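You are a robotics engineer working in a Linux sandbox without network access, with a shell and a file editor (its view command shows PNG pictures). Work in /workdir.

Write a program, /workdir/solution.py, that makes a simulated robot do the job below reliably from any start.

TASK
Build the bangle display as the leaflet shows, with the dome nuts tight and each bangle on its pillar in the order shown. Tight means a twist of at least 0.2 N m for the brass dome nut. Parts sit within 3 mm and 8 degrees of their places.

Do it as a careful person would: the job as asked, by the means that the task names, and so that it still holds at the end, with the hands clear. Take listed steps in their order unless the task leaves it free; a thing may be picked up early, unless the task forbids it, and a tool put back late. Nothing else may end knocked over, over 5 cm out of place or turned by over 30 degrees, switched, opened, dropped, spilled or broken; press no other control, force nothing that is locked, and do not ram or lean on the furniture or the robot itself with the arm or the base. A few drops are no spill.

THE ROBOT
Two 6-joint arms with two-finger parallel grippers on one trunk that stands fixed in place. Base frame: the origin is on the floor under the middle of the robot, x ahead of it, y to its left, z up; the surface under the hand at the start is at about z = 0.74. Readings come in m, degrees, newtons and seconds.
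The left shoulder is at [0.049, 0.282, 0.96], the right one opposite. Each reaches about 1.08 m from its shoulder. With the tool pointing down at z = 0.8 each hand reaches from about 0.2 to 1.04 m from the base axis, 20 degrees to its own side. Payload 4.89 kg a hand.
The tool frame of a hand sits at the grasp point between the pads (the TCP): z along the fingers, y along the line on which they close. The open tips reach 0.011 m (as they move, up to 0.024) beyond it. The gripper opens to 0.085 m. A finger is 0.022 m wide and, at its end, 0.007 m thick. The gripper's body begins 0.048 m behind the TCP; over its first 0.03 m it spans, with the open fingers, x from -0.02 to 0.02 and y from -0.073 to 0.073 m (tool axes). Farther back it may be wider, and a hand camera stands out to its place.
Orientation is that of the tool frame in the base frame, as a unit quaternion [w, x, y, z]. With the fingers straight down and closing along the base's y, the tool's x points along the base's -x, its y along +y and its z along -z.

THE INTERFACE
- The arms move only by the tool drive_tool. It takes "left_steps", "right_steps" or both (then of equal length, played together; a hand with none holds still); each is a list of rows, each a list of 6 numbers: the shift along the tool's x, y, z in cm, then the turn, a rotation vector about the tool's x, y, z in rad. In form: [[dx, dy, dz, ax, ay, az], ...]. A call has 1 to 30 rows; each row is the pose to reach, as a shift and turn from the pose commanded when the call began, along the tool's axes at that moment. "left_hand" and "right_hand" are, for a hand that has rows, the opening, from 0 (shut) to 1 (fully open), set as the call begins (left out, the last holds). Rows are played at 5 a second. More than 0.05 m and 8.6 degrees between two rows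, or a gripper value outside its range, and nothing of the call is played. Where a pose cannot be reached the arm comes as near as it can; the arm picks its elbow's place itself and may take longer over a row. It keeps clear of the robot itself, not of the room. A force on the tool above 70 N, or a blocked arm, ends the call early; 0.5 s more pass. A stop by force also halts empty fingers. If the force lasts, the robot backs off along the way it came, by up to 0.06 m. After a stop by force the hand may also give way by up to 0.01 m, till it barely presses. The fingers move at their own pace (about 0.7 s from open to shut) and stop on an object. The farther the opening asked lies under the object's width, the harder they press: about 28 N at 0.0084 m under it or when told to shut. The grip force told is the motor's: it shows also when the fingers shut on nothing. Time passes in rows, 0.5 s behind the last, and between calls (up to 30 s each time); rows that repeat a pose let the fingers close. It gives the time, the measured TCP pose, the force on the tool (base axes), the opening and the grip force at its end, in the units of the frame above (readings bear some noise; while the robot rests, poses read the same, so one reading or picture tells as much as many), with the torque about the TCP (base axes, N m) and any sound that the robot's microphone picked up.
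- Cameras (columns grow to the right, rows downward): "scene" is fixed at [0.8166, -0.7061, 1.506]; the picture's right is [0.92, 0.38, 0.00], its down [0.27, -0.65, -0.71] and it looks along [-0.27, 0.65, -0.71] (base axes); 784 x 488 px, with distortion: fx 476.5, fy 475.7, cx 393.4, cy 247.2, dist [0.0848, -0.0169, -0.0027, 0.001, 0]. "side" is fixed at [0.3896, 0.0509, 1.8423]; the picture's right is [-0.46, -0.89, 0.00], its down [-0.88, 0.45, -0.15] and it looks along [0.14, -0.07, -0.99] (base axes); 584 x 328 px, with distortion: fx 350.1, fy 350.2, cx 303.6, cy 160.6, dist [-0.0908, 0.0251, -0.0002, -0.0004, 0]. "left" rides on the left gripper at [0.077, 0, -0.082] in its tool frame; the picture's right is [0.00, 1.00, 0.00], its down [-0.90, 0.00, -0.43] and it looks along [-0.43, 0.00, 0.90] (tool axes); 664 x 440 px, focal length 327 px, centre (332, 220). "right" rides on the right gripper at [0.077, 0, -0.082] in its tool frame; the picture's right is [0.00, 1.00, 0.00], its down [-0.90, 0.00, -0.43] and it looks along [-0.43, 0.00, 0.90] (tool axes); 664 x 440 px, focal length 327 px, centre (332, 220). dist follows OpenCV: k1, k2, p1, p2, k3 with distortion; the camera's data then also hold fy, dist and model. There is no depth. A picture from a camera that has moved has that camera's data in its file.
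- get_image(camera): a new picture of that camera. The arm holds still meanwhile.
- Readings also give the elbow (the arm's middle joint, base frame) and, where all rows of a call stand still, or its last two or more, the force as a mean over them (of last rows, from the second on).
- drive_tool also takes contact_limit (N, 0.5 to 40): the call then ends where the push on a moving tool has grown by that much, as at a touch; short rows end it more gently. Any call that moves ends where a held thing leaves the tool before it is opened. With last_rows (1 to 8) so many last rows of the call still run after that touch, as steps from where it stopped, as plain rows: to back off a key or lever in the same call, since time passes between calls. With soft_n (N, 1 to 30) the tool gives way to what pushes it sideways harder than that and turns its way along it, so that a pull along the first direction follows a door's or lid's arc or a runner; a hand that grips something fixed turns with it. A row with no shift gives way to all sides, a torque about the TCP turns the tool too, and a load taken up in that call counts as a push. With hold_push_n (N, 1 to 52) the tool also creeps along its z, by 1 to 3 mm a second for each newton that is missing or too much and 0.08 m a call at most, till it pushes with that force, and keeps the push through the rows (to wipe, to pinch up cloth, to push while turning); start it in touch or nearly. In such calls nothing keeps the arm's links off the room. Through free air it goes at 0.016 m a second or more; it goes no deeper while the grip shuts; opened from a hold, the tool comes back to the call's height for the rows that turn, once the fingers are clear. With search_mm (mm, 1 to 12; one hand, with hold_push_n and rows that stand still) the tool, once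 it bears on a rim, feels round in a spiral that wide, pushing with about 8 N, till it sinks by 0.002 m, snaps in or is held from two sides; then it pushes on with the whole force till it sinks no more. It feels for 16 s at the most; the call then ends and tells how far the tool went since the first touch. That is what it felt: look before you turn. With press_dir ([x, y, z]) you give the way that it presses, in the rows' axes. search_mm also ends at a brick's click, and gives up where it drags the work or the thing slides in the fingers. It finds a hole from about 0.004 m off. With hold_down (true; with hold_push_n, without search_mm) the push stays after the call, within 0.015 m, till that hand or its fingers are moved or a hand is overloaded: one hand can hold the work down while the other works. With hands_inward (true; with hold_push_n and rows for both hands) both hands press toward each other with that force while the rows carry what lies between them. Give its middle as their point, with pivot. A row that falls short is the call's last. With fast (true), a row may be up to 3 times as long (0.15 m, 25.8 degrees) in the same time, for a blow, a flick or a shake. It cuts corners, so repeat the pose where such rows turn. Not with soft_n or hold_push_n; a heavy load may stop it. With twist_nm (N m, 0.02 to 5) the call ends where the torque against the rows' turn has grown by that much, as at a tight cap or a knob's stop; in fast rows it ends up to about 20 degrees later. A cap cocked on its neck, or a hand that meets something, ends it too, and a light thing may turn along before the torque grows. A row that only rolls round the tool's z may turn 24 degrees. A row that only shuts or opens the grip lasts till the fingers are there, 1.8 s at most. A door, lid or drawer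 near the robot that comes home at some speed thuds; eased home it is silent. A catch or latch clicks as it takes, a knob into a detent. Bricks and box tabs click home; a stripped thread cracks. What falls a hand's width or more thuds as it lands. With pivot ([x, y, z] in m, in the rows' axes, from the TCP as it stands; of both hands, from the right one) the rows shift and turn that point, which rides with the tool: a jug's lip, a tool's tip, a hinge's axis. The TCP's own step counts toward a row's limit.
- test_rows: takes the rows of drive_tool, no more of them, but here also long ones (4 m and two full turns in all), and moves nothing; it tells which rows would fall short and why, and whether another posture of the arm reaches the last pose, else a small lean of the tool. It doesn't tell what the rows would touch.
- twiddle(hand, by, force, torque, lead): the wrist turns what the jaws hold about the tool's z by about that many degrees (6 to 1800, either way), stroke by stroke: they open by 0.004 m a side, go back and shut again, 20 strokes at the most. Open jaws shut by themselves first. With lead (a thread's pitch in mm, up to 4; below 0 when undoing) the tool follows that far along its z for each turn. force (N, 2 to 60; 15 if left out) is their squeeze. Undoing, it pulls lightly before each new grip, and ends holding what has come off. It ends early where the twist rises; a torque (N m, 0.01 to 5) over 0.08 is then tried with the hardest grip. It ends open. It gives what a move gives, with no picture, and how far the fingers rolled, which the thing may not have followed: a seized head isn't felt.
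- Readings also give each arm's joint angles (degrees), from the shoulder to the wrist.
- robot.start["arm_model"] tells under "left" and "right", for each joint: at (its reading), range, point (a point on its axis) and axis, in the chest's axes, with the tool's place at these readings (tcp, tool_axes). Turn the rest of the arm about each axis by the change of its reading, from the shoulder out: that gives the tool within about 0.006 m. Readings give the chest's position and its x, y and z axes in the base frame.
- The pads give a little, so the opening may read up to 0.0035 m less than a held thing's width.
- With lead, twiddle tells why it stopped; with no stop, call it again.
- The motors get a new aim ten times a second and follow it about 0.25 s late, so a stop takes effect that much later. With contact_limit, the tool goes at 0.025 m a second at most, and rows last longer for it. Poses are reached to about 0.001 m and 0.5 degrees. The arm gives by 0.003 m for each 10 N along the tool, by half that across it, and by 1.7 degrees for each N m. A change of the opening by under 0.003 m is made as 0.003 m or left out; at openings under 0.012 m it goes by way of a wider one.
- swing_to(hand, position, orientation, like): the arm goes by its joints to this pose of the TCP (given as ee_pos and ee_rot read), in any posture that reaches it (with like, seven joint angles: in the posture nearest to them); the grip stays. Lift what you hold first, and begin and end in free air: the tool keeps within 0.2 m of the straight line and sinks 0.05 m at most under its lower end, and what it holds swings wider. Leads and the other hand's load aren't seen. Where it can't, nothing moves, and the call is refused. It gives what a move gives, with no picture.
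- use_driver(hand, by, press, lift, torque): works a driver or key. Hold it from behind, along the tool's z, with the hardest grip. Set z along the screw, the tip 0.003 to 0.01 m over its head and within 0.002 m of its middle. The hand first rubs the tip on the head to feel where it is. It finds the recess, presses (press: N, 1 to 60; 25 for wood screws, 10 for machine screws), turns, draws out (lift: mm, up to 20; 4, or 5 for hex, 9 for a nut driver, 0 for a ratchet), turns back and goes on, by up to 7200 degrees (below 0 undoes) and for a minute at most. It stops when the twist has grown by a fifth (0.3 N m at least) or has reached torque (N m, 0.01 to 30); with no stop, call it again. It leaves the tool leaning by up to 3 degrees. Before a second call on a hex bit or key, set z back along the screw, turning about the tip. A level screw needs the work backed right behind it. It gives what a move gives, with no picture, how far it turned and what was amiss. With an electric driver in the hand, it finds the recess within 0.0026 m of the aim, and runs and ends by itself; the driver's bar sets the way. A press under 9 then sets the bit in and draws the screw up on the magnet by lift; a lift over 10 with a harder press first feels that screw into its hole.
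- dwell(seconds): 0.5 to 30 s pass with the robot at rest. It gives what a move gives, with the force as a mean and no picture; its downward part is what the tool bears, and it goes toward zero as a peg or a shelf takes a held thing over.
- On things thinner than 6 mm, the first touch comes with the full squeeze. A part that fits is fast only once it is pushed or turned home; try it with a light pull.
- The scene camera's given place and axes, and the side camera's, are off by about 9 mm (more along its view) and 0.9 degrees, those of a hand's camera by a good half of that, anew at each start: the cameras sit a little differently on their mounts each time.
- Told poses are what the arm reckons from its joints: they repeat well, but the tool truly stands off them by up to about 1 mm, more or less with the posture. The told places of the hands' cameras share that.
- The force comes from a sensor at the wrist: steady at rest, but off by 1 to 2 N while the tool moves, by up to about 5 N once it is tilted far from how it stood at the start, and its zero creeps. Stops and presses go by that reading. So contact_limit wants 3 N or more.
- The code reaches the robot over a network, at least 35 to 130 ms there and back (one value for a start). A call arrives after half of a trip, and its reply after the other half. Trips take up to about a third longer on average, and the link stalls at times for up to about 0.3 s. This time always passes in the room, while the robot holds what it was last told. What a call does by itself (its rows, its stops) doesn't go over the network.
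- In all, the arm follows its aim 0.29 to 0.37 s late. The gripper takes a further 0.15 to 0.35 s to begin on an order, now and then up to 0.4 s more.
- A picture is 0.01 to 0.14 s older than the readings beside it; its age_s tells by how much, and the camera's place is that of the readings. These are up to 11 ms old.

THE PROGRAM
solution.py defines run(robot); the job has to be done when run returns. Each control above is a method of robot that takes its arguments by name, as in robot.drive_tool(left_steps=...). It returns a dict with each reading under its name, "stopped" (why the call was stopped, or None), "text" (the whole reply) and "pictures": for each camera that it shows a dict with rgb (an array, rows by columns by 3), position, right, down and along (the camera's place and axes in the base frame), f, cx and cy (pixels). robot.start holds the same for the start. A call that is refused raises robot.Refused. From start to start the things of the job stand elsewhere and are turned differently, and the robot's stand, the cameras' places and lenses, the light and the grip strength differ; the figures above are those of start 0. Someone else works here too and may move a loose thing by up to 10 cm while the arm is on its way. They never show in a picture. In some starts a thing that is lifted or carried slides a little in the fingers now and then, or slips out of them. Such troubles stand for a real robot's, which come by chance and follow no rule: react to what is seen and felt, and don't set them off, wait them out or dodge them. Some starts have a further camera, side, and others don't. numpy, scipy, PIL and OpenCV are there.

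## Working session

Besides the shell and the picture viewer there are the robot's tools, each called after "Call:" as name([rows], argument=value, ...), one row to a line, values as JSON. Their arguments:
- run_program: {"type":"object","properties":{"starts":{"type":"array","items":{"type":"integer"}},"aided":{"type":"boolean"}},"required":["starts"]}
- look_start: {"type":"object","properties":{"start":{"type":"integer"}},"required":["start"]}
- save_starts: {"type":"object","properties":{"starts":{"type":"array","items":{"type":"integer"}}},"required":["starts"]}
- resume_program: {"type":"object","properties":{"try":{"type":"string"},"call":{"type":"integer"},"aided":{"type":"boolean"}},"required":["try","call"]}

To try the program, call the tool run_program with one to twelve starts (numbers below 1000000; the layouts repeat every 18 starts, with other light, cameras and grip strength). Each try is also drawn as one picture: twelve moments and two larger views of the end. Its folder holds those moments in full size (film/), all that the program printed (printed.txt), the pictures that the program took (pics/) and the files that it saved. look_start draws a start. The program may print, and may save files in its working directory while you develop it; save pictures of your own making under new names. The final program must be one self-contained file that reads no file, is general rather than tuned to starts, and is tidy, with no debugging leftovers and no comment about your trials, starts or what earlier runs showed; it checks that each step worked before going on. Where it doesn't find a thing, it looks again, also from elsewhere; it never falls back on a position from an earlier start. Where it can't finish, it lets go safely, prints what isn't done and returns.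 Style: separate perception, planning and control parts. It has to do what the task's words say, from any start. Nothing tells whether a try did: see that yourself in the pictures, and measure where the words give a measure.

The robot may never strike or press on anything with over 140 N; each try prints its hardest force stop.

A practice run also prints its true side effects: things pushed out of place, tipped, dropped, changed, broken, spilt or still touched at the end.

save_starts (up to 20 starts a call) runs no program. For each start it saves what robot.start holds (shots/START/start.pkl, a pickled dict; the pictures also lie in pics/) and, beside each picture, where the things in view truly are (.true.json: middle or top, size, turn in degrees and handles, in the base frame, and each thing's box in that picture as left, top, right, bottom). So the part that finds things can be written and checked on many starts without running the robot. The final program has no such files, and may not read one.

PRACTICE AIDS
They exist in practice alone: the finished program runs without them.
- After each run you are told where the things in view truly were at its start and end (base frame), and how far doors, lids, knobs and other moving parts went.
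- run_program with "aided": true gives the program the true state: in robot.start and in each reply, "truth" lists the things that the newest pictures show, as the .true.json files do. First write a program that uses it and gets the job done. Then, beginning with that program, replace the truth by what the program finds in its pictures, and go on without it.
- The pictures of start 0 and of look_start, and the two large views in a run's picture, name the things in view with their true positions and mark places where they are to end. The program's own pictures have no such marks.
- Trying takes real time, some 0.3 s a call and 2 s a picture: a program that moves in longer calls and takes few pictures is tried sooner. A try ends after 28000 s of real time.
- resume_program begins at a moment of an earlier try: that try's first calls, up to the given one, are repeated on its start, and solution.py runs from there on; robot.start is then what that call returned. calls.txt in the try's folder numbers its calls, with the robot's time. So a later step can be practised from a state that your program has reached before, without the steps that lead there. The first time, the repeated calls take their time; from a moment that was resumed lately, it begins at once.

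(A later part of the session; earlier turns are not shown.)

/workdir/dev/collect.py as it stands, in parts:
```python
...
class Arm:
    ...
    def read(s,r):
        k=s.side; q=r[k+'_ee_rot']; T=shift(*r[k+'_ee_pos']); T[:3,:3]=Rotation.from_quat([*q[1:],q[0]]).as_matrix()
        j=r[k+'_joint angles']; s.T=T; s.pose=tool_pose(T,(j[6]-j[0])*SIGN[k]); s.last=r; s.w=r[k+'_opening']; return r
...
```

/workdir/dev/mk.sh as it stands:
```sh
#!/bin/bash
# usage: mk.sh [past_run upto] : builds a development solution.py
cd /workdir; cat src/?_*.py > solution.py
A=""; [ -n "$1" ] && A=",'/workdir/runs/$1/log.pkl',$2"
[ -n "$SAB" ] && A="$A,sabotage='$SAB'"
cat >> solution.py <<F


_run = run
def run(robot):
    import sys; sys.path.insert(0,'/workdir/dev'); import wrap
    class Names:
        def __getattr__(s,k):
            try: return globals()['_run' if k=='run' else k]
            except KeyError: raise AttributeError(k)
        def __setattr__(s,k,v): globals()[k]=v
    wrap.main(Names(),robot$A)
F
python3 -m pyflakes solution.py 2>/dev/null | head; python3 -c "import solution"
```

```bash
cd /workdir && cat src/h_job.py
```

```text
# =====================================================================================
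# Control: the steps of the job
# =====================================================================================

SYMMETRY = {BANGLE: 360.0, SIGN: 180.0}
NUT_RISE = 0.007                # over its pillar, where the thread begins
HOVER = 0.025
# Where to try, along and across the pads, when a part lands on the rim of its seat.
NUDGES = 0.001 * np.array([(0, 0), (0, 0), (1, 0), (-1, 0), (0, 1), (0, -1), (2, 0), (-2, 0),
                           (1.3, 1.3), (-1.3, -1.3), (1.3, -1.3), (-1.3, 1.3), (3, 0), (-3, 0)])


def parking(side):
    return np.array([0.42, 0.58 * SIDES[side], 1.08, 0, 0, 0])


class Job:
    def __init__(self, robot):
        self.arms = {side: Arm(robot, side) for side in SIDES}
        self.scene = Scene()

    # ---- moving about

    def travel(self, arm, goal, opening=None):
        """Takes the hand over all that is in the way. An empty hand keeps higher than the posts."""
        blocks = blocks_of(self.scene.things(but=arm.held))
        if row_count(arm.aim * [1, 1, 0, 1, 1, 1], goal * [1, 1, 0, 1, 1, 1], 0.03, 45) < 1:
            margin, lowest = 0.004, 0.0
        else:
            margin, lowest = (0.02, TABLE_HEIGHT + 0.028) if arm.held else (0.03, TABLE_HEIGHT + 0.19)
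        arm.go(*route(arm.side, arm.aim, goal, arm.points(opening), blocks, margin, lowest), opening=opening)

    def park(self, arm):
        if np.linalg.norm(arm.pose[:3] - parking(arm.side)[:3]) > 0.02:
            self.travel(arm, parking(arm.side))

    def other(self, arm):
        return next(other for other in self.arms.values() if other is not arm)

    def use(self, side):
        """An arm, with the other one out of its way."""
        self.park(self.other(self.arms[side]))
        return self.arms[side]

    def nearer_arm(self, spot):
        return self.use("left" if spot[1] > 0 else "right")

    def views_of(self, arm, spot, yaws=(0,), height=0.42):
        """Pictures of a spot, from those of the sides where there is room."""
        views = []
        for yaw in yaws:
            pose = viewpoint(arm.side, spot, yaw, height, blocks_of(self.scene.things()))
            if pose is not None:
                self.travel(arm, pose, FULL_OPENING)
                views.append(arm.look())
        return views

    def views_around(self, frame, height):
        return self.views_of(self.nearer_arm(frame[:2, 3]), frame[:2, 3], (80, 0, -80), height)

    def persist(self, step, *arguments, tries=3):
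        """Tries a step until it works, freeing the hands after each failure."""
        for _ in range(tries - 1):
            try:
                return step(*arguments)
            except Impasse:
                raise
            except Trouble as trouble:
                print(f"Trying again: {trouble}.")
                self.free_hands()
        return step(*arguments)

    def free_hands(self):
        for arm in self.arms.values():
            if arm.held:
                self.put_back(arm)
            elif arm.pose[2] < TABLE_HEIGHT + 0.2:
                arm.set_fingers(arm.opening + 0.005)
                arm.rise(0.05)

    # ---- getting to know the table

    def locate_base(self):
        for spot in ((0.62, 0.1), (0.62, -0.15), (0.8, -0.1), (0.8, 0.15), (0.5, 0.3), (0.5, -0.3)):
            frame = find_base(self.views_of(self.nearer_arm(spot), spot))
            if frame is not None:
                self.scene.base = self.scene.base or Thing(BASE, frame)
                self.scene.base.lost = False
                self.scene.move_base(frame)
                return
        raise Trouble("the base is not to be seen")

    def feel_height(self, arm):
        """Touches the board with shut fingers to set the arm's datum. Gives the views on the way."""
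        spot = moved(self.scene.base.frame, [-0.135 * SIDES[arm.side], 0.025, BOARD_TOP + fingertip(0.0)])
        touch = leaned(arm.side, [*spot, 0, 0, 0])
        self.travel(arm, raised(touch, 0.19), opening=0.0)
        views = [arm.look()]
        arm.go(raised(touch, 0.1))
        if arm.creep(raised(touch, 0.014), step=0.005):
            raise Trouble("something is in the way over the board")
        views.append(arm.look())
        if not arm.creep(raised(touch, -0.012), limit=4.0, step=0.002):
            raise Trouble("the board was not felt")
        arm.rest()
        lowest = moved(arm.frame, finger_sections(0.0))[..., 2].min() + 0.0003 * max(arm.force[2], 0)
        arm.move_datum([0, 0, TABLE_HEIGHT + BOARD_TOP - lowest])
        arm.go(raised(touch, 0.19))
        return views

    def prepare(self, arm):
        """Looks over the arm's half of the table and calibrates its camera on the base."""
        side, middle = SIDES[arm.side], self.scene.base.frame[:2, 3]
        views = [view for offset in ((-0.07, 0.24 * side), (0.17, 0.24 * side), (0.17, 0.04 * side))
                 for view in self.views_of(arm, middle + offset)]
        views += self.views_of(arm, middle, side * np.array([90, 0, -90, -150]), 0.34)
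        views += self.feel_height(arm)
        fit = calibrate(arm.eye, views, self.scene.base.frame)
        if fit.support < 0.8:
            raise Trouble(f"the {arm.side} camera could not be calibrated")
        offset = self.scene.base.frame[:3, 3] - fit.frame[:3, 3]
        if arm.side == "left":
            self.scene.move_base(fit.frame)
        elif np.linalg.norm(offset) < 0.006:
            arm.move_datum(offset)
        else:
            raise Trouble("the hands do not see the base in the same place")
        return [view.afresh() for view in views]

    def look_around(self):
        """Views of the whole table from the sides."""
        middle = self.scene.base.frame[:2, 3]
        return [view for side, sign in SIDES.items()
                for x, y, yaw in ((-0.15, 0.1, 70), (-0.12, 0.38, 70), (0.15, 0.35, 50), (0.2, 0.05, -50))
                for view in self.views_of(self.use(side), middle + [x, y * sign], [yaw * sign])]

    def survey(self):
        self.scene = Scene()
        self.locate_base()
        views = [view for side in SIDES for view in self.prepare(self.use(side))]
        if not self.scene.take_stock(views) and not self.scene.take_stock(views + self.look_around()):
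            raise Trouble("not all parts are to be seen")

    # ---- taking a part

    def search(self, part):
        """Looks for a lost part around its last place, then all over the table."""
        others = [thing for thing in self.scene.parts if thing is not part and not thing.lost]
        views = self.views_around(part.frame, 0.4)
        for reach in (0.13, 0.3, 0.6):
            if reach > 0.3:
                views += self.look_around()
            for guess in self.scene.traces(part, [without(view, others, margin=1) for view in views], reach)[:3]:
                if self.scene.adopt(part, measure(part.shape, self.views_around(guess, 0.26), guess, True)):
                    return
        raise Impasse(f"the {part.name} is not to be found")

    def plan(self, part, goal, clutter=()):
        others, poses = self.scene.things(but=part), {side: arm.pose for side, arm in self.arms.items()}
        if is_upright(part.frame):
            grasp = plan_grasp(part, goal, others, clutter, poses)
        else:
            grasp = plan_righting(part, others, clutter, poses)
        if grasp is None:
            part.lost = True
            raise Trouble(f"there is no way to take the {part.name} to its place")
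        return grasp

    def approach(self, part, goal):
        """Brings a hand over the part as it is seen from there. Gives the grasp."""
        if part.lost:
            self.search(part)
        grasp = self.plan(part, goal)
        for leeway in (25, 60, 360, 360):
            arm = self.use(grasp.side)
            self.travel(arm, raised(grasp.pick, LOOK_RISE), grasp.hold.opening)
            view = arm.look()
            if not self.scene.follow(part, view):
                break
            before, grasp = grasp, self.plan(part, goal, self.scene.clutter(view, part.frame))
            if grasp.side == arm.side and row_count(before.pick, grasp.pick, 0.015, leeway) < 1:
                self.travel(arm, raised(grasp.pick, LOOK_RISE), grasp.hold.opening)
                return grasp
        part.tried += (grasp.pick,)
        raise Trouble(f"the {part.name} is not where it was")

    def take(self, part, goal):
        """Grips a part so that it can be brought to its goal. Gives the grasp."""
        grasp = self.approach(part, goal)
        arm, hold = self.arms[grasp.side], grasp.hold
        part.tried += (grasp.pick,)
        if arm.creep(grasp.pick):
            raise Trouble(f"the fingers met something on the way to the {part.name}")
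        fit = seek_standing(part.shape, [arm.look()], part.frame)
        if fit.support < 0.45 or apart(fit.frame, part.frame) > 0.007:
            raise Trouble(f"the {part.name} is not between the fingers")
        if apart(fit.frame, part.frame) > 0.0007:
            arm.play([arm.aim + np.r_[fit.frame[:3, 3] - part.frame[:3, 3], 0, 0, 0]])
        part.frame = fit.frame
        arm.set_fingers(max(hold.width - 0.009, 0))
        if abs(arm.opening - hold.width) > 0.003:
            arm.set_fingers(hold.opening)
            raise Trouble(f"the fingers did not close well on the {part.name}")
        arm.held, arm.hold, arm.in_hand = part, hold, grasp.in_hand
        arm.taken_at = arm.frame, arm.pose[3], part.frame
        return grasp

    def let_go(self, arm):
        part, arm.held = arm.held, None
        part.frame = arm.frame @ arm.in_hand
        arm.set_fingers(arm.hold.opening)
        arm.rise(LOOK_RISE)

    def set_down(self, arm, pose):
        """Lowers the held part till it touches the table, and lets it settle there."""
        part = arm.held
        try:
            self.travel(arm, raised(pose, 0.03))
            arm.creep(raised(pose, -OVERRUN), step=0.001)
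        except Trouble as trouble:
            print(f"While setting the {part.name} down: {trouble}.")
        if arm.held:
            self.let_go(arm)
        part.lost = True

    def put_back(self, arm):
        tool, yaw, home = arm.taken_at
        self.set_down(arm, tool_pose(aligned(tool, arm.in_hand, home, None) if is_upright(home) else tool, yaw))

    # ---- putting a part on the base

    def sight_load(self, arm):
        """Measures the held part in a new picture. Gives that picture."""
        part, view = arm.held, arm.look()
        fit = fit_in_hand(part.shape, self.scene.unscreened(view, part, view.tool @ arm.in_hand),
                          arm.in_hand, [0, 0, arm.hold.height])
        if fit.support < 0.55:
            raise Trouble(f"the {part.name} is not to be made out in the hand")
        arm.in_hand, part.frame = fit.frame, view.tool @ fit.frame
        return view

    def sight_seat(self, arm, seat):
        """Measures the held part and the base in one picture. Gives the pose that seats the part."""
        part, hold = arm.held, arm.hold
        view = self.sight_load(arm)
        if part.shape is BANGLE:
            arm.in_hand = arm.in_hand @ turn(z=clasp_turn([view], part.frame, 16) or 0.0)
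        if not self.scene.follow_base([without(view, [part])]):
            self.scene.base.lost = True
            raise Trouble("the base is not in its place")
        goal = self.scene.base.frame @ seat
        frame = aligned(arm.frame, arm.in_hand, goal, SYMMETRY.get(part.shape))
        if clearance(moved(frame, hand_points(hold.opening)), blocks_beside(self.scene.things(but=part), goal)) < 0.001:
            raise Trouble(f"the {part.name} has slid too far in the fingers")
        return tool_pose(frame, arm.pose[3])

    def line_up(self, arm, seat):
        """Brings the held part upright just over its seat; a post stays beside its black hole."""
        for _ in range(5):
            hover = raised(self.sight_seat(arm, seat), arm.hold.entry + 0.005)
            hover[:3] += 0.013 * arm.frame[:3, 1] * (arm.held.shape is POST)
            if row_count(arm.pose, hover, 0.003, 1.5) < 1:
                return
            if row_count(arm.pose, np.r_[hover[:2], arm.pose[2], hover[3:]], 0.015, 4.0) > 1:
                arm.go(raised(arm.aim, max(hover[2] + 0.015 - arm.aim[2], 0)), raised(hover, 0.015))
            elif arm.creep(hover):
                arm.rise(0.01)
        raise Trouble(f"the {arm.held.name} could not be lined up")

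    def lower(self, arm, seat):
        """Lowers the held part onto its seat, trying all round if it lands on the rim."""
        part, hold = arm.held, arm.hold
        for nudge in NUDGES:
            self.line_up(arm, seat)
            target = (self.scene.base.frame @ seat)[:3, 3]
            arm.centre(arm.in_hand[:3, 3], target + arm.frame[:3, :2] @ nudge + [0, 0, hold.entry + 0.003])
            gap = hold.entry + 0.003
            for limit in (5.0, 12.0):
                arm.creep(raised(arm.aim, -gap - OVERRUN), limit, step=0.001)
                self.sight_load(arm)
                gap = part.frame[2, 3] - target[2]
                if gap < hold.slack:
                    return
                if gap > hold.entry - 0.005:
                    break
            arm.rise(max(hold.entry + 0.005 - gap, 0.005))
        raise Trouble(f"the {part.name} does not go onto its seat")

    def bring(self, part, seat):
        """Takes a loose part to a seat on the base and looks whether it stays there."""
        release = release_frame(part.shape, seat)
        grasp = self.take(part, self.scene.base.frame @ release)
        arm = self.arms[grasp.side]
        if not is_upright(part.frame):
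            self.set_down(arm, grasp.place)
            raise Trouble(f"the {part.name} had toppled")
        self.travel(arm, raised(grasp.place, grasp.hold.entry + HOVER))
        self.lower(arm, release)
        self.let_go(arm)
        part.lost = not self.scene.is_seated(part, seat, [arm.look()])
        if part.lost:
            raise Trouble(f"the {part.name} is not seen on its seat")

    def mount(self, part, seat):
        """Brings a part to its seat, unless it was lost over the seat and has fallen into place."""
        if self.scene.base.lost:
            self.locate_base()
        goal = self.scene.base.frame @ seat
        if not (part.lost and apart(part.frame, goal) < 0.04
                and self.scene.is_seated(part, seat, self.views_around(goal, 0.26))):
            self.bring(part, seat)
        part.seat, part.frame, part.lost = seat, self.scene.base.frame @ seat, False

    # ---- tightening a nut

    def steady_base(self, arm, nut):
        """Presses the board down with one hand, so that it doesn't turn with the nut."""
        pose = plan_steadying(arm.side, self.scene.base.frame, nut.frame, self.scene.things())
        if pose is None:
            raise Trouble("there is no room to steady the base")
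        self.travel(arm, raised(pose, 0.03), opening=0.0)
        arm.creep(raised(pose, -0.006), limit=4.0, step=0.002)
        if abs(arm.pose[2] - pose[2]) > 0.008:
            raise Trouble("the fingers did not come down on the board")
        down = (arm.frame[:3, :3].T @ [0, 0, -1]).tolist()
        arm.play([arm.aim] * 8, hold_push_n=16, hold_down=True, press_dir=down)
        if arm.force[2] < 8:
            raise Trouble("the board is not held down")

    def grip_pose(self, arm, nut, winding):
        frame = nut.frame @ grip_frame(NUT, 0, 0)
        return np.r_[frame[:3, 3], stretch(arm.side, frame)[1] + winding, 0, 0]

    def stroke(self, arm, nut):
        """Winds the nut down by one turn of the wrist. Tells whether it began to bear."""
        start = self.grip_pose(arm, nut, 160)
        arm.roll(start, 23)
        arm.set_fingers(HOLDS[NUT].width - 0.008)
        sink = min(NUT_PITCH * 320 / 360, nut.seat[2, 3] - BOARD_TOP - PILLAR_HEIGHT)
        bears = arm.roll(raised(self.grip_pose(arm, nut, -160), -sink), 23, twist_nm=0.12)
        fall = shift(z=-sink * (start[3] - arm.pose[3]) / 320)
        nut.seat, nut.frame = fall @ nut.seat, fall @ nut.frame
        arm.set_fingers(HOLDS[NUT].opening - 0.004)
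        return bears

    def final_twist(self, arm, nut):
        """Turns the nut on slowly with the hardest grip. Gives the greatest twist that it held."""
        arm.roll(self.grip_pose(arm, nut, 60), 23)
        arm.rest()
        unloaded, twists = arm.twist, []
        arm.set_fingers(0.0)
        while len(twists) < 16 and max(twists, default=0) < TIGHT + 0.09:
            arm.roll(arm.aim - [0, 0, 0, 3, 0, 0], 1.6)
            twists.append(arm.twist - unloaded)
        arm.set_fingers(HOLDS[NUT].opening - 0.004)
        return max(twists)

    def tighten(self, nut):
        arm = self.arms[winding_side(self.scene.base.frame, nut.frame)]
        helper = self.other(arm)
        self.park(arm)
        self.steady_base(helper, nut)
        self.travel(arm, raised(self.grip_pose(arm, nut, 160), 0.04), HOLDS[NUT].opening)
        fit = seek_standing(NUT, [arm.look()], nut.frame)
        if fit.support < 0.5:
            raise Trouble("a dome nut is not on its stud")
        nut.frame = fit.frame
        if arm.creep(self.grip_pose(arm, nut, 160)):
            raise Trouble("the fingers met something on the way to a dome nut")
        for _ in range(12):
            if self.stroke(arm, nut) and self.final_twist(arm, nut) > TIGHT + 0.04:
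                break
        else:
            raise Trouble("a dome nut does not get tight")
        nut.seat[2, 3] = BOARD_TOP + PILLAR_HEIGHT
        arm.rise(LOOK_RISE)
        self.park(arm)
        helper.rise(0.04)

    # ---- the leaflet's steps

    def add(self, shape, seat, colour=None):
        """Mounts the leftmost loose part of a kind, as the seats are filled from left to right."""
        part = max(self.scene.loose(shape, colour), key=lambda part: part.frame[1, 3])
        self.persist(self.mount, part, seat, tries=12)

    def tighten_on(self, stud):
        on_stud = self.scene.under(self.scene.base.frame @ shift(*stud))
        self.persist(self.tighten, next(part for part in on_stud if part.shape is NUT))

    def steps(self):
        """The job as a list of (words, function, arguments), in the leaflet's order."""
        places = list(zip(("left", "middle", "right"), STUDS))
        steps = [("find the parts", self.persist, [self.survey])]
        steps += [(f"set the {place} pillar", self.add, [PILLAR, standing(*stud, BOARD_TOP)])
                  for place, stud in places]
        steps += [(f"set the {place} dome nut", self.add, [NUT, standing(*stud, BOARD_TOP + PILLAR_HEIGHT + NUT_RISE)])
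                  for place, stud in places]
        steps += [(f"tighten the {place} dome nut", self.tighten_on, [stud]) for place, stud in places]
        steps += [(f"put on the {colour} bangle", self.add,
                   [BANGLE, standing(*stud, BOARD_TOP + level * BANGLE_HEIGHT, CLASP_YAWS[level]), colour])
                  for level, colours in enumerate(LAYERS) for stud, colour in zip(STUDS, colours)]
        steps += [(f"set the {place} post", self.add, [POST, standing(*hole, BOARD_TOP - SPIGOT)])
                  for place, hole in zip(("left", "right"), POST_HOLES)]
        sign_seat = standing(0, POST_HOLES[0][1], BOARD_TOP + POST_LENGTH - 2 * SPIGOT)
        return steps + [("set the header sign", self.add, [SIGN, sign_seat])]

    def withdraw(self):
        self.free_hands()
        for arm in sorted(self.arms.values(), key=lambda arm: -arm.pose[2]):
            self.park(arm)


def run(robot):
    job = Job(robot)
    steps = job.steps()
    try:
        while steps:
            _, function, arguments = steps[0]
            function(*arguments)
            steps.pop(0)
    except (Trouble, robot.Refused) as trouble:
        print(f"Stopped: {trouble}. Not done: {', '.join(words for words, _, _ in steps)}.")
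    try:
        job.withdraw()
    except (Trouble, robot.Refused) as trouble:
        print(f"The hands could not be parked: {trouble}.")
```

```bash
cd /workdir && cat src/?_*.py > /tmp/plain.py && awk 'length>120{print FILENAME": "FNR": "length}' /tmp/plain.py; python3 - <<'E'
import ast,re,collections
src=open('/tmp/plain.py').read()
t=ast.parse(src)
names=[]
for n in ast.walk(t):
    if isinstance(n,(ast.FunctionDef,ast.ClassDef)): names.append(n.name)
for n in t.body:
    if isinstance(n,ast.Assign):
        for x in ast.walk(n.targets[0]):
            if isinstance(x,ast.Name): names.append(x.id)
for n in sorted(set(names)):
    if len(re.findall(r'\b'+n+r'\b',src))<2: print('unused',n)
# unused locals
for f in ast.walk(t):
    if isinstance(f,ast.FunctionDef):
        st={x.id for x in ast.walk(f) if isinstance(x,ast.Name) and isinstance(x.ctx,ast.Store)}|{a.arg for a in f.args.args}
        ld={x.id for x in ast.walk(f) if isinstance(x,ast.Name) and isinstance(x.ctx,ast.Load)}
        u=st-ld-{'_','self'}
        if u: print(f.name,u)
import builtins
defined=set(dir(builtins))|{x.id for x in ast.walk(t) if isinstance(x,ast.Name) and isinstance(x.ctx,ast.Store)}|set(names)|{a.arg for f in ast.walk(t) if isinstance(f,(ast.FunctionDef,ast.Lambda)) for a in f.args.args+([f.args.vararg] if f.args.vararg else [])+([f.args.kwarg] if f.args.kwarg else [])}
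print({x.id for x in ast.walk(t) if isinstance(x,ast.Name)}-defined)
E
cat dev/sab.py; cat dev/t_rep.py; ls runs | tail -40; ls shots | tr '\n' ' '
```

```text
{'Rotation', 'dataclass', 'cv2', 'np', 'itertools', 'trouble', 'replace', 'tries'}
"""Development only: topples and drops parts, to practise the recovery."""
import numpy as np
def install(M,R,plan):
    count={}; todo={}
    add0,plan0,travel0,lower0=M.Job.add,M.Job.plan,M.Job.travel,M.Job.lower
    def add(j,shape,seat,colour=None):
        k=colour or shape.name; count[k]=count.get(k,0)+1
        todo['now']=list(plan.get((k,count[k]),[])); R.say('SAB',k,todo['now'])
        part=max(j.scene.loose(shape,colour),key=lambda p:p.frame[1,3])
        while todo['now'] and todo['now'][0][0]=='lay':
            way=todo['now'].pop(0)[1]
            if part.lost: j.search(part)
            def pl(jj,p,goal,clutter=()):
                for w in range(way,way+360,30):
                    if M.is_upright(p.frame): q=M.replace(p,frame=M.shift(*p.frame[:3,3]+[0,0,0.003])@M.turn(*(0.01*np.r_[M.heading(w),0])))
                    else: q=M.replace(p,frame=p.frame@M.shift(z=shape.middle)@M.turn(y=180)@M.shift(z=-shape.middle))
                    T=M.TIPPINGS; M.TIPPINGS=[t for t in T if t[1]-t[2]>=75]
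                    g=M.plan_righting(q,jj.scene.things(but=part),clutter,{s:a.pose for s,a in jj.arms.items()}); M.TIPPINGS=T
                    if g: g.in_hand=M.inverse(M.tool_frame(g.pick))@p.frame; return g
            M.Job.plan=pl
            try: g=j.take(part,None); j.set_down(j.arms[g.side],g.place)
            finally: M.Job.plan=plan0
        return add0(j,shape,seat,colour)
    def drop(arm):
        part=arm.held; arm.held=None; arm.set_fingers(M.HOLDS[part.shape].opening); arm.set_fingers(0.01) if part.shape is not M.BANGLE and 0 else None
        part.frame,part.lost=arm.frame@arm.in_hand,True; R.say('SAB dropped',part.frame[:3,3]); raise M.Trouble('dropped on purpose')
    def travel(j,arm,goal,opening=None):
        if arm.held and todo.get('now') and todo['now'][0][0]=='drop':
            _,h,lean=todo['now'].pop(0); arm.go(M.raised(arm.aim,h)); arm.go(arm.aim+[0,0,0,0,*lean]); drop(arm)
        return travel0(j,arm,goal,opening)
    def lower(j,arm,seat):
        if todo.get('now') and todo['now'][0][0]=='over':
            _,d=todo['now'].pop(0); j.line_up(arm,seat); arm.go(arm.aim+[*d,0,0,0]); drop(arm)
        return lower0(j,arm,seat)
    M.Job.add,M.Job.travel,M.Job.lower=add,travel,lower
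PLANS={
 'b':{('pillar',2):[('drop',0.09,(0,25))],
      ('dome nut',1):[('lay',100)],('dome nut',2):[('drop',0.06,(15,10))],('dome nut',3):[('over',(0.035,0.02,-0.03))],
      ('black',1):[('drop',0.1,(0,0))],('brown',1):[('over',(0,0,0.002))],('silver',1):[('drop',0.03,(10,0))],('purple',1):[('over',(0.002,0,0.01))],
      ('header sign',1):[('drop',0.03,(0,0))]},
 'a':{('pillar',1):[('lay',30)],('pillar',2):[('drop',0.03,(0,0))],('pillar',3):[('lay',200)],
      ('dome nut',1):[('lay',100)],('dome nut',2):[('lay',-60),('lay',0)],('dome nut',3):[('drop',0.03,(0,0))],
      ('black',1):[('drop',0.1,(0,0))],('brown',1):[('over',(0,0,0.002))],('silver',1):[('drop',0.03,(10,0))],('purple',1):[('over',(0.002,0,0.01))],
      ('header sign',1):[('drop',0.03,(0,0))]},
}
from data import *
import sys
M,R=tap(sys.argv[1],{},upto=int(sys.argv[2]),sabotage=sys.argv[3] if len(sys.argv)>3 else None,own=False)
print('replayed',R.n)
017_start8
017_start9
018_start13
019_start7
020_start0
020_start13
020_start3
021_start0
022_start0
023_start0
024_start0
025_start0
026_start0
027_start0
028_start0
029_start36
029_start37
029_start38
029_start39
029_start40
029_start41
029_start42
029_start43
029_start44
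029_start45
029_start46
029_start47
030_start38
031_start48
031_start49
031_start50
031_start51
031_start52
031_start53
031_start56
031_start58
031_start59
031_start61
031_start62
031_start65
0 1 10 11 12 13 14 15 16 17 2 3 4 5 6 7 8 9 
```

```bash
cd /workdir && cat dev/wrap.py; diff <(cat dev/src_031/?_*.py) <(cat src/?_*.py)
```

```text
"""Development wrapper: records all replies, traces the job, and can replay a recorded try."""
import pickle,sys,time,traceback,functools,os
import numpy as np, cv2
np.set_printoptions(precision=2,suppress=True,linewidth=200)
class Done(BaseException): pass
def pack(r):
    r=dict(r); r['pictures']={k:dict(c,rgb=cv2.imencode('.png',np.asarray(c['rgb']))[1]) for k,c in r.get('pictures',{}).items() if k in('left','right')}; return r
def unpack(r):
    r=dict(r); r['pictures']={k:dict(c,rgb=cv2.imdecode(c['rgb'],1)) for k,c in r['pictures'].items()}; return r
def read_log(path):
    L=[]
    with open(path,'rb') as f:
        while True:
            try: L.append(pickle.load(f))
            except (EOFError,pickle.UnpicklingError): return L
class Proxy:
    def __init__(s,robot=None,past=None,upto=None,out=None,trace=None):
        s.r=robot; s.past=past or []; s.upto=len(s.past)-1 if upto is None else upto; s.n=0; s.t=0; s.truth={}; s.f=out and open(out,'wb'); s.trace=trace
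        s.Refused=robot.Refused if robot else type('Refused',(Exception,),{})
        s.start=unpack(s.past[0][2]) if past else robot.start
        s.keep('start',{},s.start)
    def keep(s,name,kw,r):
        if s.f: pickle.dump((name,kw,pack(r)),s.f); s.f.flush()
        s.t=r.get('time',s.t); s.last=r
        if r.get('truth'): s.truth=r['truth']
    def __getattr__(s,name):
        def call(**kw):
            s.n+=1
            if s.n<=s.upto:
                assert s.past[s.n][0]==name,(s.n,name,s.past[s.n][0]); r=unpack(s.past[s.n][2])
            elif s.r is None: raise Done
            else: r=getattr(s.r,name)(**kw)
            s.keep(name,kw,r)
            odd=[f'{k}={v}' for k,v in r.items() if not k.startswith(('stopped','text','time','chest','truth','pictures','left_','right_','left j','right j','taken'))]
            if (r.get('stopped') and 'asked' not in r['stopped']) or odd: s.say('!!',r.get('stopped'),odd)
            return r
        return call
    def say(s,*a): print(f'{s.n:4d} {s.t:6.1f}',*a,file=s.trace,flush=True)
def pz(p): return np.round(np.r_[p[:3]*1000,p[3:]],1)
def instrument(M,R):
    def fr(F): return np.round(np.r_[F[:3,3]*1000,M.yaw_of(F)],1)
    def after(obj,name,fn,before=None):
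        if not hasattr(obj,name): return
        f=getattr(obj,name)
        @functools.wraps(f)
        def g(*a,**k):
            if before: before(*a,**k)
            r=f(*a,**k); fn(r,*a,**k); return r
        setattr(obj,name,g)
    no=lambda *a,**k:None
    quiet=[0]
    def q(d): quiet[0]+=d
    after(M.Scene,'take_stock',lambda r,*a:(q(-1),R.say('stock',r,len(a[0].parts))),lambda *a:q(1))
    after(M.Job,'mount',no,lambda j,p,seat:R.say('=== mount',p.name,fr(seat)))
    after(M.Job,'free_hands',no,lambda j:R.say('!! free',sys.exc_info()[1]))
    after(M.Job,'tighten',no,lambda j,n:R.say('=== tighten',fr(n.seat)))
    after(M.Job,'search',lambda r,j,p,*a:R.say('found',fr(p.frame)),lambda j,p,*a:R.say('!! search',p.name,fr(p.frame)))
    after(M.Job,'plan',lambda g,*a,**k:R.say('plan',g.side,pz(g.pick),pz(g.place),round(g.cost,1),'clutter',len(a[3]) if len(a)>3 else '') if g else R.say('no plan'))
    after(M,'calibrate',lambda f,*a:R.say('cal',round(f.support,2),f.values*[1000,1000,1000,1,1,1,1000,1000,1],'datum',round(a[0].datum[2,3]*1000,1)))
    after(M,'candidates',lambda c,sh,*a,**k:quiet[0] or R.say('cand',sh.name,[fr(F)[:3].tolist() for F in c[:3]]))
    def said(f,sh,v,g,*a,**k): quiet[0] or R.say('  fit',sh.name,'sup %.2f/%d'%(f.support,f.seen),'d',np.round((f.frame-g)[:3,3]*1000,1),fr(f.frame))
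    after(M,'refine_standing',said)
    after(M,'seek_standing',lambda *a,**k:(q(-1),said(*a,**k)),lambda *a,**k:q(1))
    after(M.Scene,'is_seated',lambda r,s,p,*a:R.say('  SEAT',p.name,r))
    after(M,'measure',lambda f,sh,v,g,*a:(q(-1),quiet[0] or R.say('  measure',sh.name,len(v),'sup %.2f/%d'%(f.support,f.seen),fr(f.frame),'axis',f.frame[:3,2])),lambda *a:q(1))
    after(M,'fit_in_hand',lambda f,sh,v,e,g:R.say('  inhand','sup %.2f/%d'%(f.support,f.seen),np.round(np.r_[(M.moved(f.frame,g)-M.moved(e,g))*1000,np.degrees(M.Rotation.from_matrix((f.frame@M.inverse(e))[:3,:3]).as_rotvec()[1])],1),'z %.1f'%((v.tool@f.frame)[2,3]*1000)))
    after(M,'clasp_turn',lambda t,*a:quiet[0] or R.say('  clasp',t))
    after(M.Arm,'creep',lambda t,a,p,*b,**k:R.say('  creep',t,pz(a.pose-p)[:3],'z',pz(a.pose)[2],'F',a.force))
    after(M.Arm,'centre',lambda t,a,p,q:R.say('  centre',(M.moved(a.frame,p)-q)*1000))
    after(M.Arm,'set_fingers',lambda t,a,w:R.say('  fingers',round(w*1000,1),round(a.opening*1000,1),'F',a.force))
    after(M.Arm,'roll',lambda t,a,p,*b,**k:R.say('  roll',t,pz(a.pose),'F',a.force,'Tz',a.twist))
    after(M.Arm,'rest',lambda t,a,*b:R.say('  rest F',a.force,'Tz',a.twist))
    after(M.Job,'steady_base',lambda t,j,a,n:R.say('steady',a.side,pz(a.pose),a.force))
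    after(M.Job,'final_twist',lambda t,*a:R.say('twist',t))
def main(M,robot,past=None,upto=None,sabotage=None):
    t0=time.process_time()
    R=Proxy(robot,past and read_log(past),upto,'log.pkl',open('trace.txt','w')); instrument(M,R)
    if sabotage:
        import sab; sab.install(M,R,sab.PLANS[sabotage])
    try: M.run(R)
    except Exception: traceback.print_exc(limit=-3,file=sys.stdout); traceback.print_exc(file=R.trace)
    print('calls',R.n,'t',R.t,'cpu',round(time.process_time()-t0))
def replay(M,run,upto=None,trace=None):
    R=Proxy(None,read_log(run+'/log.pkl'),upto,None,trace or sys.stdout); instrument(M,R)
    try: M.run(R)
    except Done: pass
    return R
919,921c919
< # Where there is no room to lean, the last two lay the part aside and crosswise for another try.
< TIPPINGS = ((0, 30, -45), (0, 15, -60), (0, 15, -45), (0, 0, -60), (180, 45, -30), (180, 30, -30),
<             (0, 0, 0), (180, 0, 0))
---
> TIPPINGS = ((0, 30, -45), (0, 15, -60), (0, 15, -45), (0, 0, -60), (180, 45, -30), (180, 30, -30))
972c970
<     """The arm, its poses at both ends of the way, and the part's frame in the tool's frame."""
---
>     """The arm, its hold, its poses at both ends of the way, and the part's frame in the tool's frame."""
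973a972
>     hold: Hold
1010c1009,1010
<                 best = Grasp(side, picks[i], places[j], inverse(grip_frame(shape, spins[i], tilt, along)), costs[i, j])
---
>                 in_hand = inverse(grip_frame(shape, spins[i], tilt, along))
>                 best = Grasp(side, hold, picks[i], places[j], in_hand, costs[i, j])
1020c1020
<              for distance in (0.04, 0.07) for angle in range(0, 360, 30)]
---
>              for distance in (0.04, 0.08, 0.12) for angle in range(0, 360, 20)]
1024a1025,1040
> def rescues(thing):
>     """Ways to handle a fallen part, as (cost, hold, way, the hand's turn, its lean before and after).
>     The hand takes it leaning toward its foot and sets it down leaning the other way, so nearly
>     upright that it settles by itself. Failing that, it only carries it, if need be by its ends."""
>     hold, axis, length = HOLDS[thing.shape], thing.frame[:3, 2], thing.cloud[:, 2].max()
>     on_head = axis[2] < -0.7
>     footward = np.degrees(np.arctan2(-axis[1], -axis[0]))
>     for way in range(0, 360, 30) if on_head else [footward]:
>         for flip, first, second in TIPPINGS:
>             yield (first - second < 75) * (20 if on_head else 3), hold, way, flip, first, second
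>     for spin, lean in itertools.product(range(0, 360, 30), (0, -20, 20, -40)):
>         width = length if spin % 180 == 90 and not on_head else hold.width
>         if on_head or spin % 90 == 0:
>             yield 40, replace(hold, width=width, opening=width + 0.009), footward + spin, 0, lean, lean
> 
> 
1026,1029c1042,1043
<     """The best way to tip a fallen part up, or None. The hand takes it leaning toward its foot and
<     sets it down leaning the other way, so nearly upright that it settles by itself."""
<     hold, axis = HOLDS[thing.shape], thing.frame[:3, 2]
<     points, blocks = hand_points(hold.opening), blocks_of(others)
---
>     """The best way to tip a fallen part up or to lay it where that can be done, or None."""
>     blocks = blocks_of(others)
1032c1046
<     def leaning(side, spot, way, flip, lean):
---
>     def leaning(side, hold, spot, way, flip, lean):
1035c1049
<         pose, cost = rate(side, frame, 0.04, points, blocks, clutter)
---
>         pose, cost = rate(side, frame, 0.04, hand_points(hold.opening), blocks, clutter)
1039,1040d1052
<     on_head = axis[2] < -0.7
<     ways = range(0, 360, 30) if on_head else [np.degrees(np.arctan2(-axis[1], -axis[0]))]
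1042,1050c1054,1061
<     for side, way, (flip, first, second), spot in itertools.product(poses, ways, TIPPINGS, (middle, aside)):
<         pick, cost = leaning(side, middle, way, flip, first)
<         if cost == np.inf or spot is None or (first == second and spot is middle):
<             continue
<         cost += (np.linalg.norm(poses[side][:2] - middle[:2]) > 0.1) + (first - second < 75) * (20 if on_head else 3)
<         cost += 40 * (first == second) + 2 * (spot is aside) + staleness(thing, pick)
<         for swing in range(0, 360, 30) if first > second else (60, 90, 270, 300):
<             place, more = leaning(side, spot, way + swing, flip, second)
<             total = cost + more + abs(pick[3] - place[3]) / 100
---
>     for (cost, hold, way, flip, first, second), side in itertools.product(rescues(thing), poses):
>         pick, pick_cost = leaning(side, hold, middle, way, flip, first)
>         cost += pick_cost + staleness(thing, pick) + (np.linalg.norm(poses[side][:2] - middle[:2]) > 0.1)
>         for spot, swing in itertools.product((middle, aside) if first > second else (aside,), range(0, 360, 30)):
>             if spot is None or cost >= (best.cost if best else np.inf):
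>                 continue
>             place, place_cost = leaning(side, hold, spot, way + swing, flip, second)
>             total = cost + place_cost + 2 * (spot is aside) + abs(pick[3] - place[3]) / 100
1052c1063
<                 best = Grasp(side, pick, place, inverse(tool_frame(pick)) @ thing.frame, total)
---
>                 best = Grasp(side, hold, pick, place, inverse(tool_frame(pick)) @ thing.frame, total)
1158c1169
<         self.held = self.in_hand = self.taken_at = None
---
>         self.held = self.hold = self.in_hand = self.taken_at = None
1212c1223
<         if "left the tool" in (stopped or "") or self.opening < HOLDS[self.held.shape].width - 0.005:
---
>         if "left the tool" in (stopped or "") or self.opening < self.hold.width - 0.005:
1437c1448
<             self.travel(arm, raised(grasp.pick, LOOK_RISE), HOLDS[part.shape].opening)
---
>             self.travel(arm, raised(grasp.pick, LOOK_RISE), grasp.hold.opening)
1443c1454
<                 self.travel(arm, raised(grasp.pick, LOOK_RISE))
---
>                 self.travel(arm, raised(grasp.pick, LOOK_RISE), grasp.hold.opening)
1451c1462
<         arm, hold = self.arms[grasp.side], HOLDS[part.shape]
---
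>         arm, hold = self.arms[grasp.side], grasp.hold
1465c1476,1477
<         arm.held, arm.in_hand, arm.taken_at = part, grasp.in_hand, (arm.frame, arm.pose[3], part.frame)
---
>         arm.held, arm.hold, arm.in_hand = part, hold, grasp.in_hand
>         arm.taken_at = arm.frame, arm.pose[3], part.frame
1471c1483
<         arm.set_fingers(HOLDS[part.shape].opening)
---
>         arm.set_fingers(arm.hold.opening)
1496c1508
<                           arm.in_hand, [0, 0, HOLDS[part.shape].height])
---
>                           arm.in_hand, [0, 0, arm.hold.height])
1504c1516
<         part, hold = arm.held, HOLDS[arm.held.shape]
---
>         part, hold = arm.held, arm.hold
1519d1530
<         shape = arm.held.shape
1521,1522c1532,1533
<             hover = raised(self.sight_seat(arm, seat), HOLDS[shape].entry + 0.005)
<             hover[:3] += 0.013 * arm.frame[:3, 1] * (shape is POST)
---
>             hover = raised(self.sight_seat(arm, seat), arm.hold.entry + 0.005)
>             hover[:3] += 0.013 * arm.frame[:3, 1] * (arm.held.shape is POST)
1533c1544
<         part, hold = arm.held, HOLDS[arm.held.shape]
---
>         part, hold = arm.held, arm.hold
1558c1569
<         self.travel(arm, raised(grasp.place, HOLDS[part.shape].entry + HOVER))
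---
>         self.travel(arm, raised(grasp.place, grasp.hold.entry + HOVER))
1646c1657
<         self.persist(self.mount, part, seat, tries=8)
---
>         self.persist(self.mount, part, seat, tries=12)
```

```bash
cd /workdir/dev && SAB=b ./mk.sh && tail -12 ../solution.py
```

```text
        print(f"The hands could not be parked: {trouble}.")


_run = run
def run(robot):
    import sys; sys.path.insert(0,'/workdir/dev'); import wrap
    class Names:
        def __getattr__(s,k):
            try: return globals()['_run' if k=='run' else k]
            except KeyError: raise AttributeError(k)
        def __setattr__(s,k,v): globals()[k]=v
    wrap.main(Names(),robot,sabotage='b')
```

Call:
run_program(starts=[0,3], aided=true)

```text
start 0: the program ran to its end; ended at 314 s after 150 calls; force stops 0; side effects: none; picture: runs/032_start0/film.png
truly, at the start (base frame, m): oak display base middle [0.62, 0.019, 0.789], turned -93.0 degrees; cream velvet pillar middle [0.485, -0.192, 0.771], turned -142.0 degrees; cream velvet pillar middle [0.592, -0.232, 0.771], turned -173.0 degrees; cream velvet pillar middle [0.826, -0.171, 0.771], turned -76.0 degrees; black display bangle middle [0.718, 0.373, 0.745], turned -136.0 degrees; tan display bangle middle [0.71, -0.265, 0.745], turned -170.0 degrees; red display bangle middle [0.426, 0.157, 0.745], turned -115.0 degrees; brown studded display bangle middle [0.529, -0.335, 0.745], turned -123.0 degrees; pink glitter display bangle middle [0.755, 0.26, 0.745], turned -108.0 degrees; silver glitter display bangle middle [0.578, 0.382, 0.745], turned 6.0 degrees; blue display bangle middle [0.576, 0.261, 0.745], turned -149.0 degrees; green display bangle middle [0.444, 0.397, 0.745], turned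 158.0 degrees; purple display bangle middle [0.636, -0.37, 0.745], turned -75.0 degrees; black sign post middle [0.752, -0.109, 0.827], turned -108.0 degrees; black sign post middle [0.735, -0.16, 0.827], turned -108.0 degrees; header sign middle [0.777, 0.073, 0.765], turned 131.0 degrees
truly, at the end (base frame, m): oak display base middle [0.62, 0.019, 0.789], turned -93.0 degrees; cream velvet pillar middle [0.603, 0.02, 0.793], turned -98.0 degrees; cream velvet pillar middle [0.597, -0.08, 0.793], turned -169.0 degrees; cream velvet pillar middle [0.609, 0.119, 0.793], turned -80.0 degrees; black display bangle middle [0.718, 0.373, 0.745], turned -136.0 degrees; tan display bangle middle [0.71, -0.265, 0.745], turned -170.0 degrees; red display bangle middle [0.426, 0.157, 0.745], turned -115.0 degrees; brown studded display bangle middle [0.529, -0.335, 0.745], turned -123.0 degrees; pink glitter display bangle middle [0.755, 0.26, 0.745], turned -108.0 degrees; silver glitter display bangle middle [0.578, 0.382, 0.745], turned 6.0 degrees; blue display bangle middle [0.576, 0.261, 0.745], turned -149.0 degrees; green display bangle middle [0.444, 0.397, 0.745], turned 158.0 degrees; purple display bangle middle [0.636, -0.37, 0.745], turned -75.0 degrees; black sign post middle [0.752, -0.109, 0.827], turned -108.0 degrees; black sign post middle [0.735, -0.16, 0.827], turned -108.0 degrees; header sign middle [0.777, 0.073, 0.765], turned 131.0 degrees
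Trying again: dropped on purpose.
Stopped: the fingers did not close well on the dome nut. Not done: set the left dome nut, set the middle dome nut, set the right dome nut, tighten the left dome nut, tighten the middle dome nut, tighten the right dome nut, put on the black bangle, put on the brown bangle, put on the blue bangle, put on the tan bangle, put on the pink bangle, put on the green bangle, put on the red bangle, put on the silver bangle, put on the purple bangle, set the left post, set the right post, set the header sign.
calls 150 t 313.7 cpu 20

start 3: the program ran to its end; ended at 1828 s after 849 calls; force stops 0; side effects: none; picture: runs/032_start3/film.png
truly, at the start (base frame, m): oak display base middle [0.712, -0.08, 0.789], turned -90.0 degrees; cream velvet pillar middle [0.542, -0.2, 0.771], turned -87.0 degrees; cream velvet pillar middle [0.696, -0.324, 0.771], turned -103.0 degrees; cream velvet pillar middle [0.828, -0.31, 0.771], turned 92.0 degrees; black display bangle middle [0.904, 0.232, 0.745], turned 21.0 degrees; tan display bangle middle [0.895, -0.436, 0.745], turned 35.0 degrees; red display bangle middle [0.554, 0.042, 0.745], turned 40.0 degrees; brown studded display bangle middle [0.574, -0.283, 0.745], turned 169.0 degrees; pink glitter display bangle middle [0.758, 0.148, 0.745], turned 138.0 degrees; silver glitter display bangle middle [0.681, 0.259, 0.745], turned -69.0 degrees; blue display bangle middle [0.602, 0.14, 0.745], turned -3.0 degrees; green display bangle middle [0.573, 0.27, 0.745], turned 121.0 degrees; purple display bangle middle [0.611, -0.423, 0.745], turned 122.0 degrees; black sign post middle [0.875, -0.18, 0.827], turned -78.0 degrees; black sign post middle [0.887, -0.233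, 0.827], turned -78.0 degrees; header sign middle [0.86, 0.044, 0.765], turned 107.0 degrees
truly, at the end (base frame, m): oak display base middle [0.71, -0.081, 0.789], turned -90.0 degrees; cream velvet pillar middle [0.694, 0.019, 0.793], turned -87.0 degrees; cream velvet pillar middle [0.693, -0.181, 0.793], turned -105.0 degrees; cream velvet pillar middle [0.694, -0.081, 0.793], turned -49.0 degrees; black display bangle middle [0.694, 0.02, 0.767], turned 157.0 degrees; tan display bangle middle [0.694, 0.019, 0.778], turned -180.0 degrees; red display bangle middle [0.695, 0.018, 0.789], turned -155.0 degrees; brown studded display bangle middle [0.695, -0.081, 0.767], turned 158.0 degrees; pink glitter display bangle middle [0.695, -0.08, 0.778], turned -180.0 degrees; silver glitter display bangle middle [0.693, -0.081, 0.789], turned -156.0 degrees; blue display bangle middle [0.694, -0.182, 0.767], turned 157.0 degrees; green display bangle middle [0.693, -0.182, 0.778], turned 179.0 degrees; purple display bangle middle [0.69, -0.18, 0.789], turned -159.0 degrees; black sign post middle [0.756, -0.031, 0.829], turned -72.0 degrees; black sign post middle [0.756, -0.131, 0.829], turned -79.0 degrees; header sign middle [0.755, -0.081, 0.922], turned 89.0 degrees
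Trying again: dropped on purpose.
Trying again: the pillar had toppled.
Trying again: the pillar had toppled.
Trying again: dropped on purpose.
Trying again: the dome nut had toppled.
Trying again: the dome nut had toppled.
Trying again: the dome nut is not between the fingers.
Trying again: the dome nut is not where it was.
Trying again: dropped on purpose.
Trying again: dropped on purpose.
Trying again: dropped on purpose.
Trying again: dropped on purpose.
Trying again: dropped on purpose.
Trying again: dropped on purpose.
calls 849 t 1828.3 cpu 49
```

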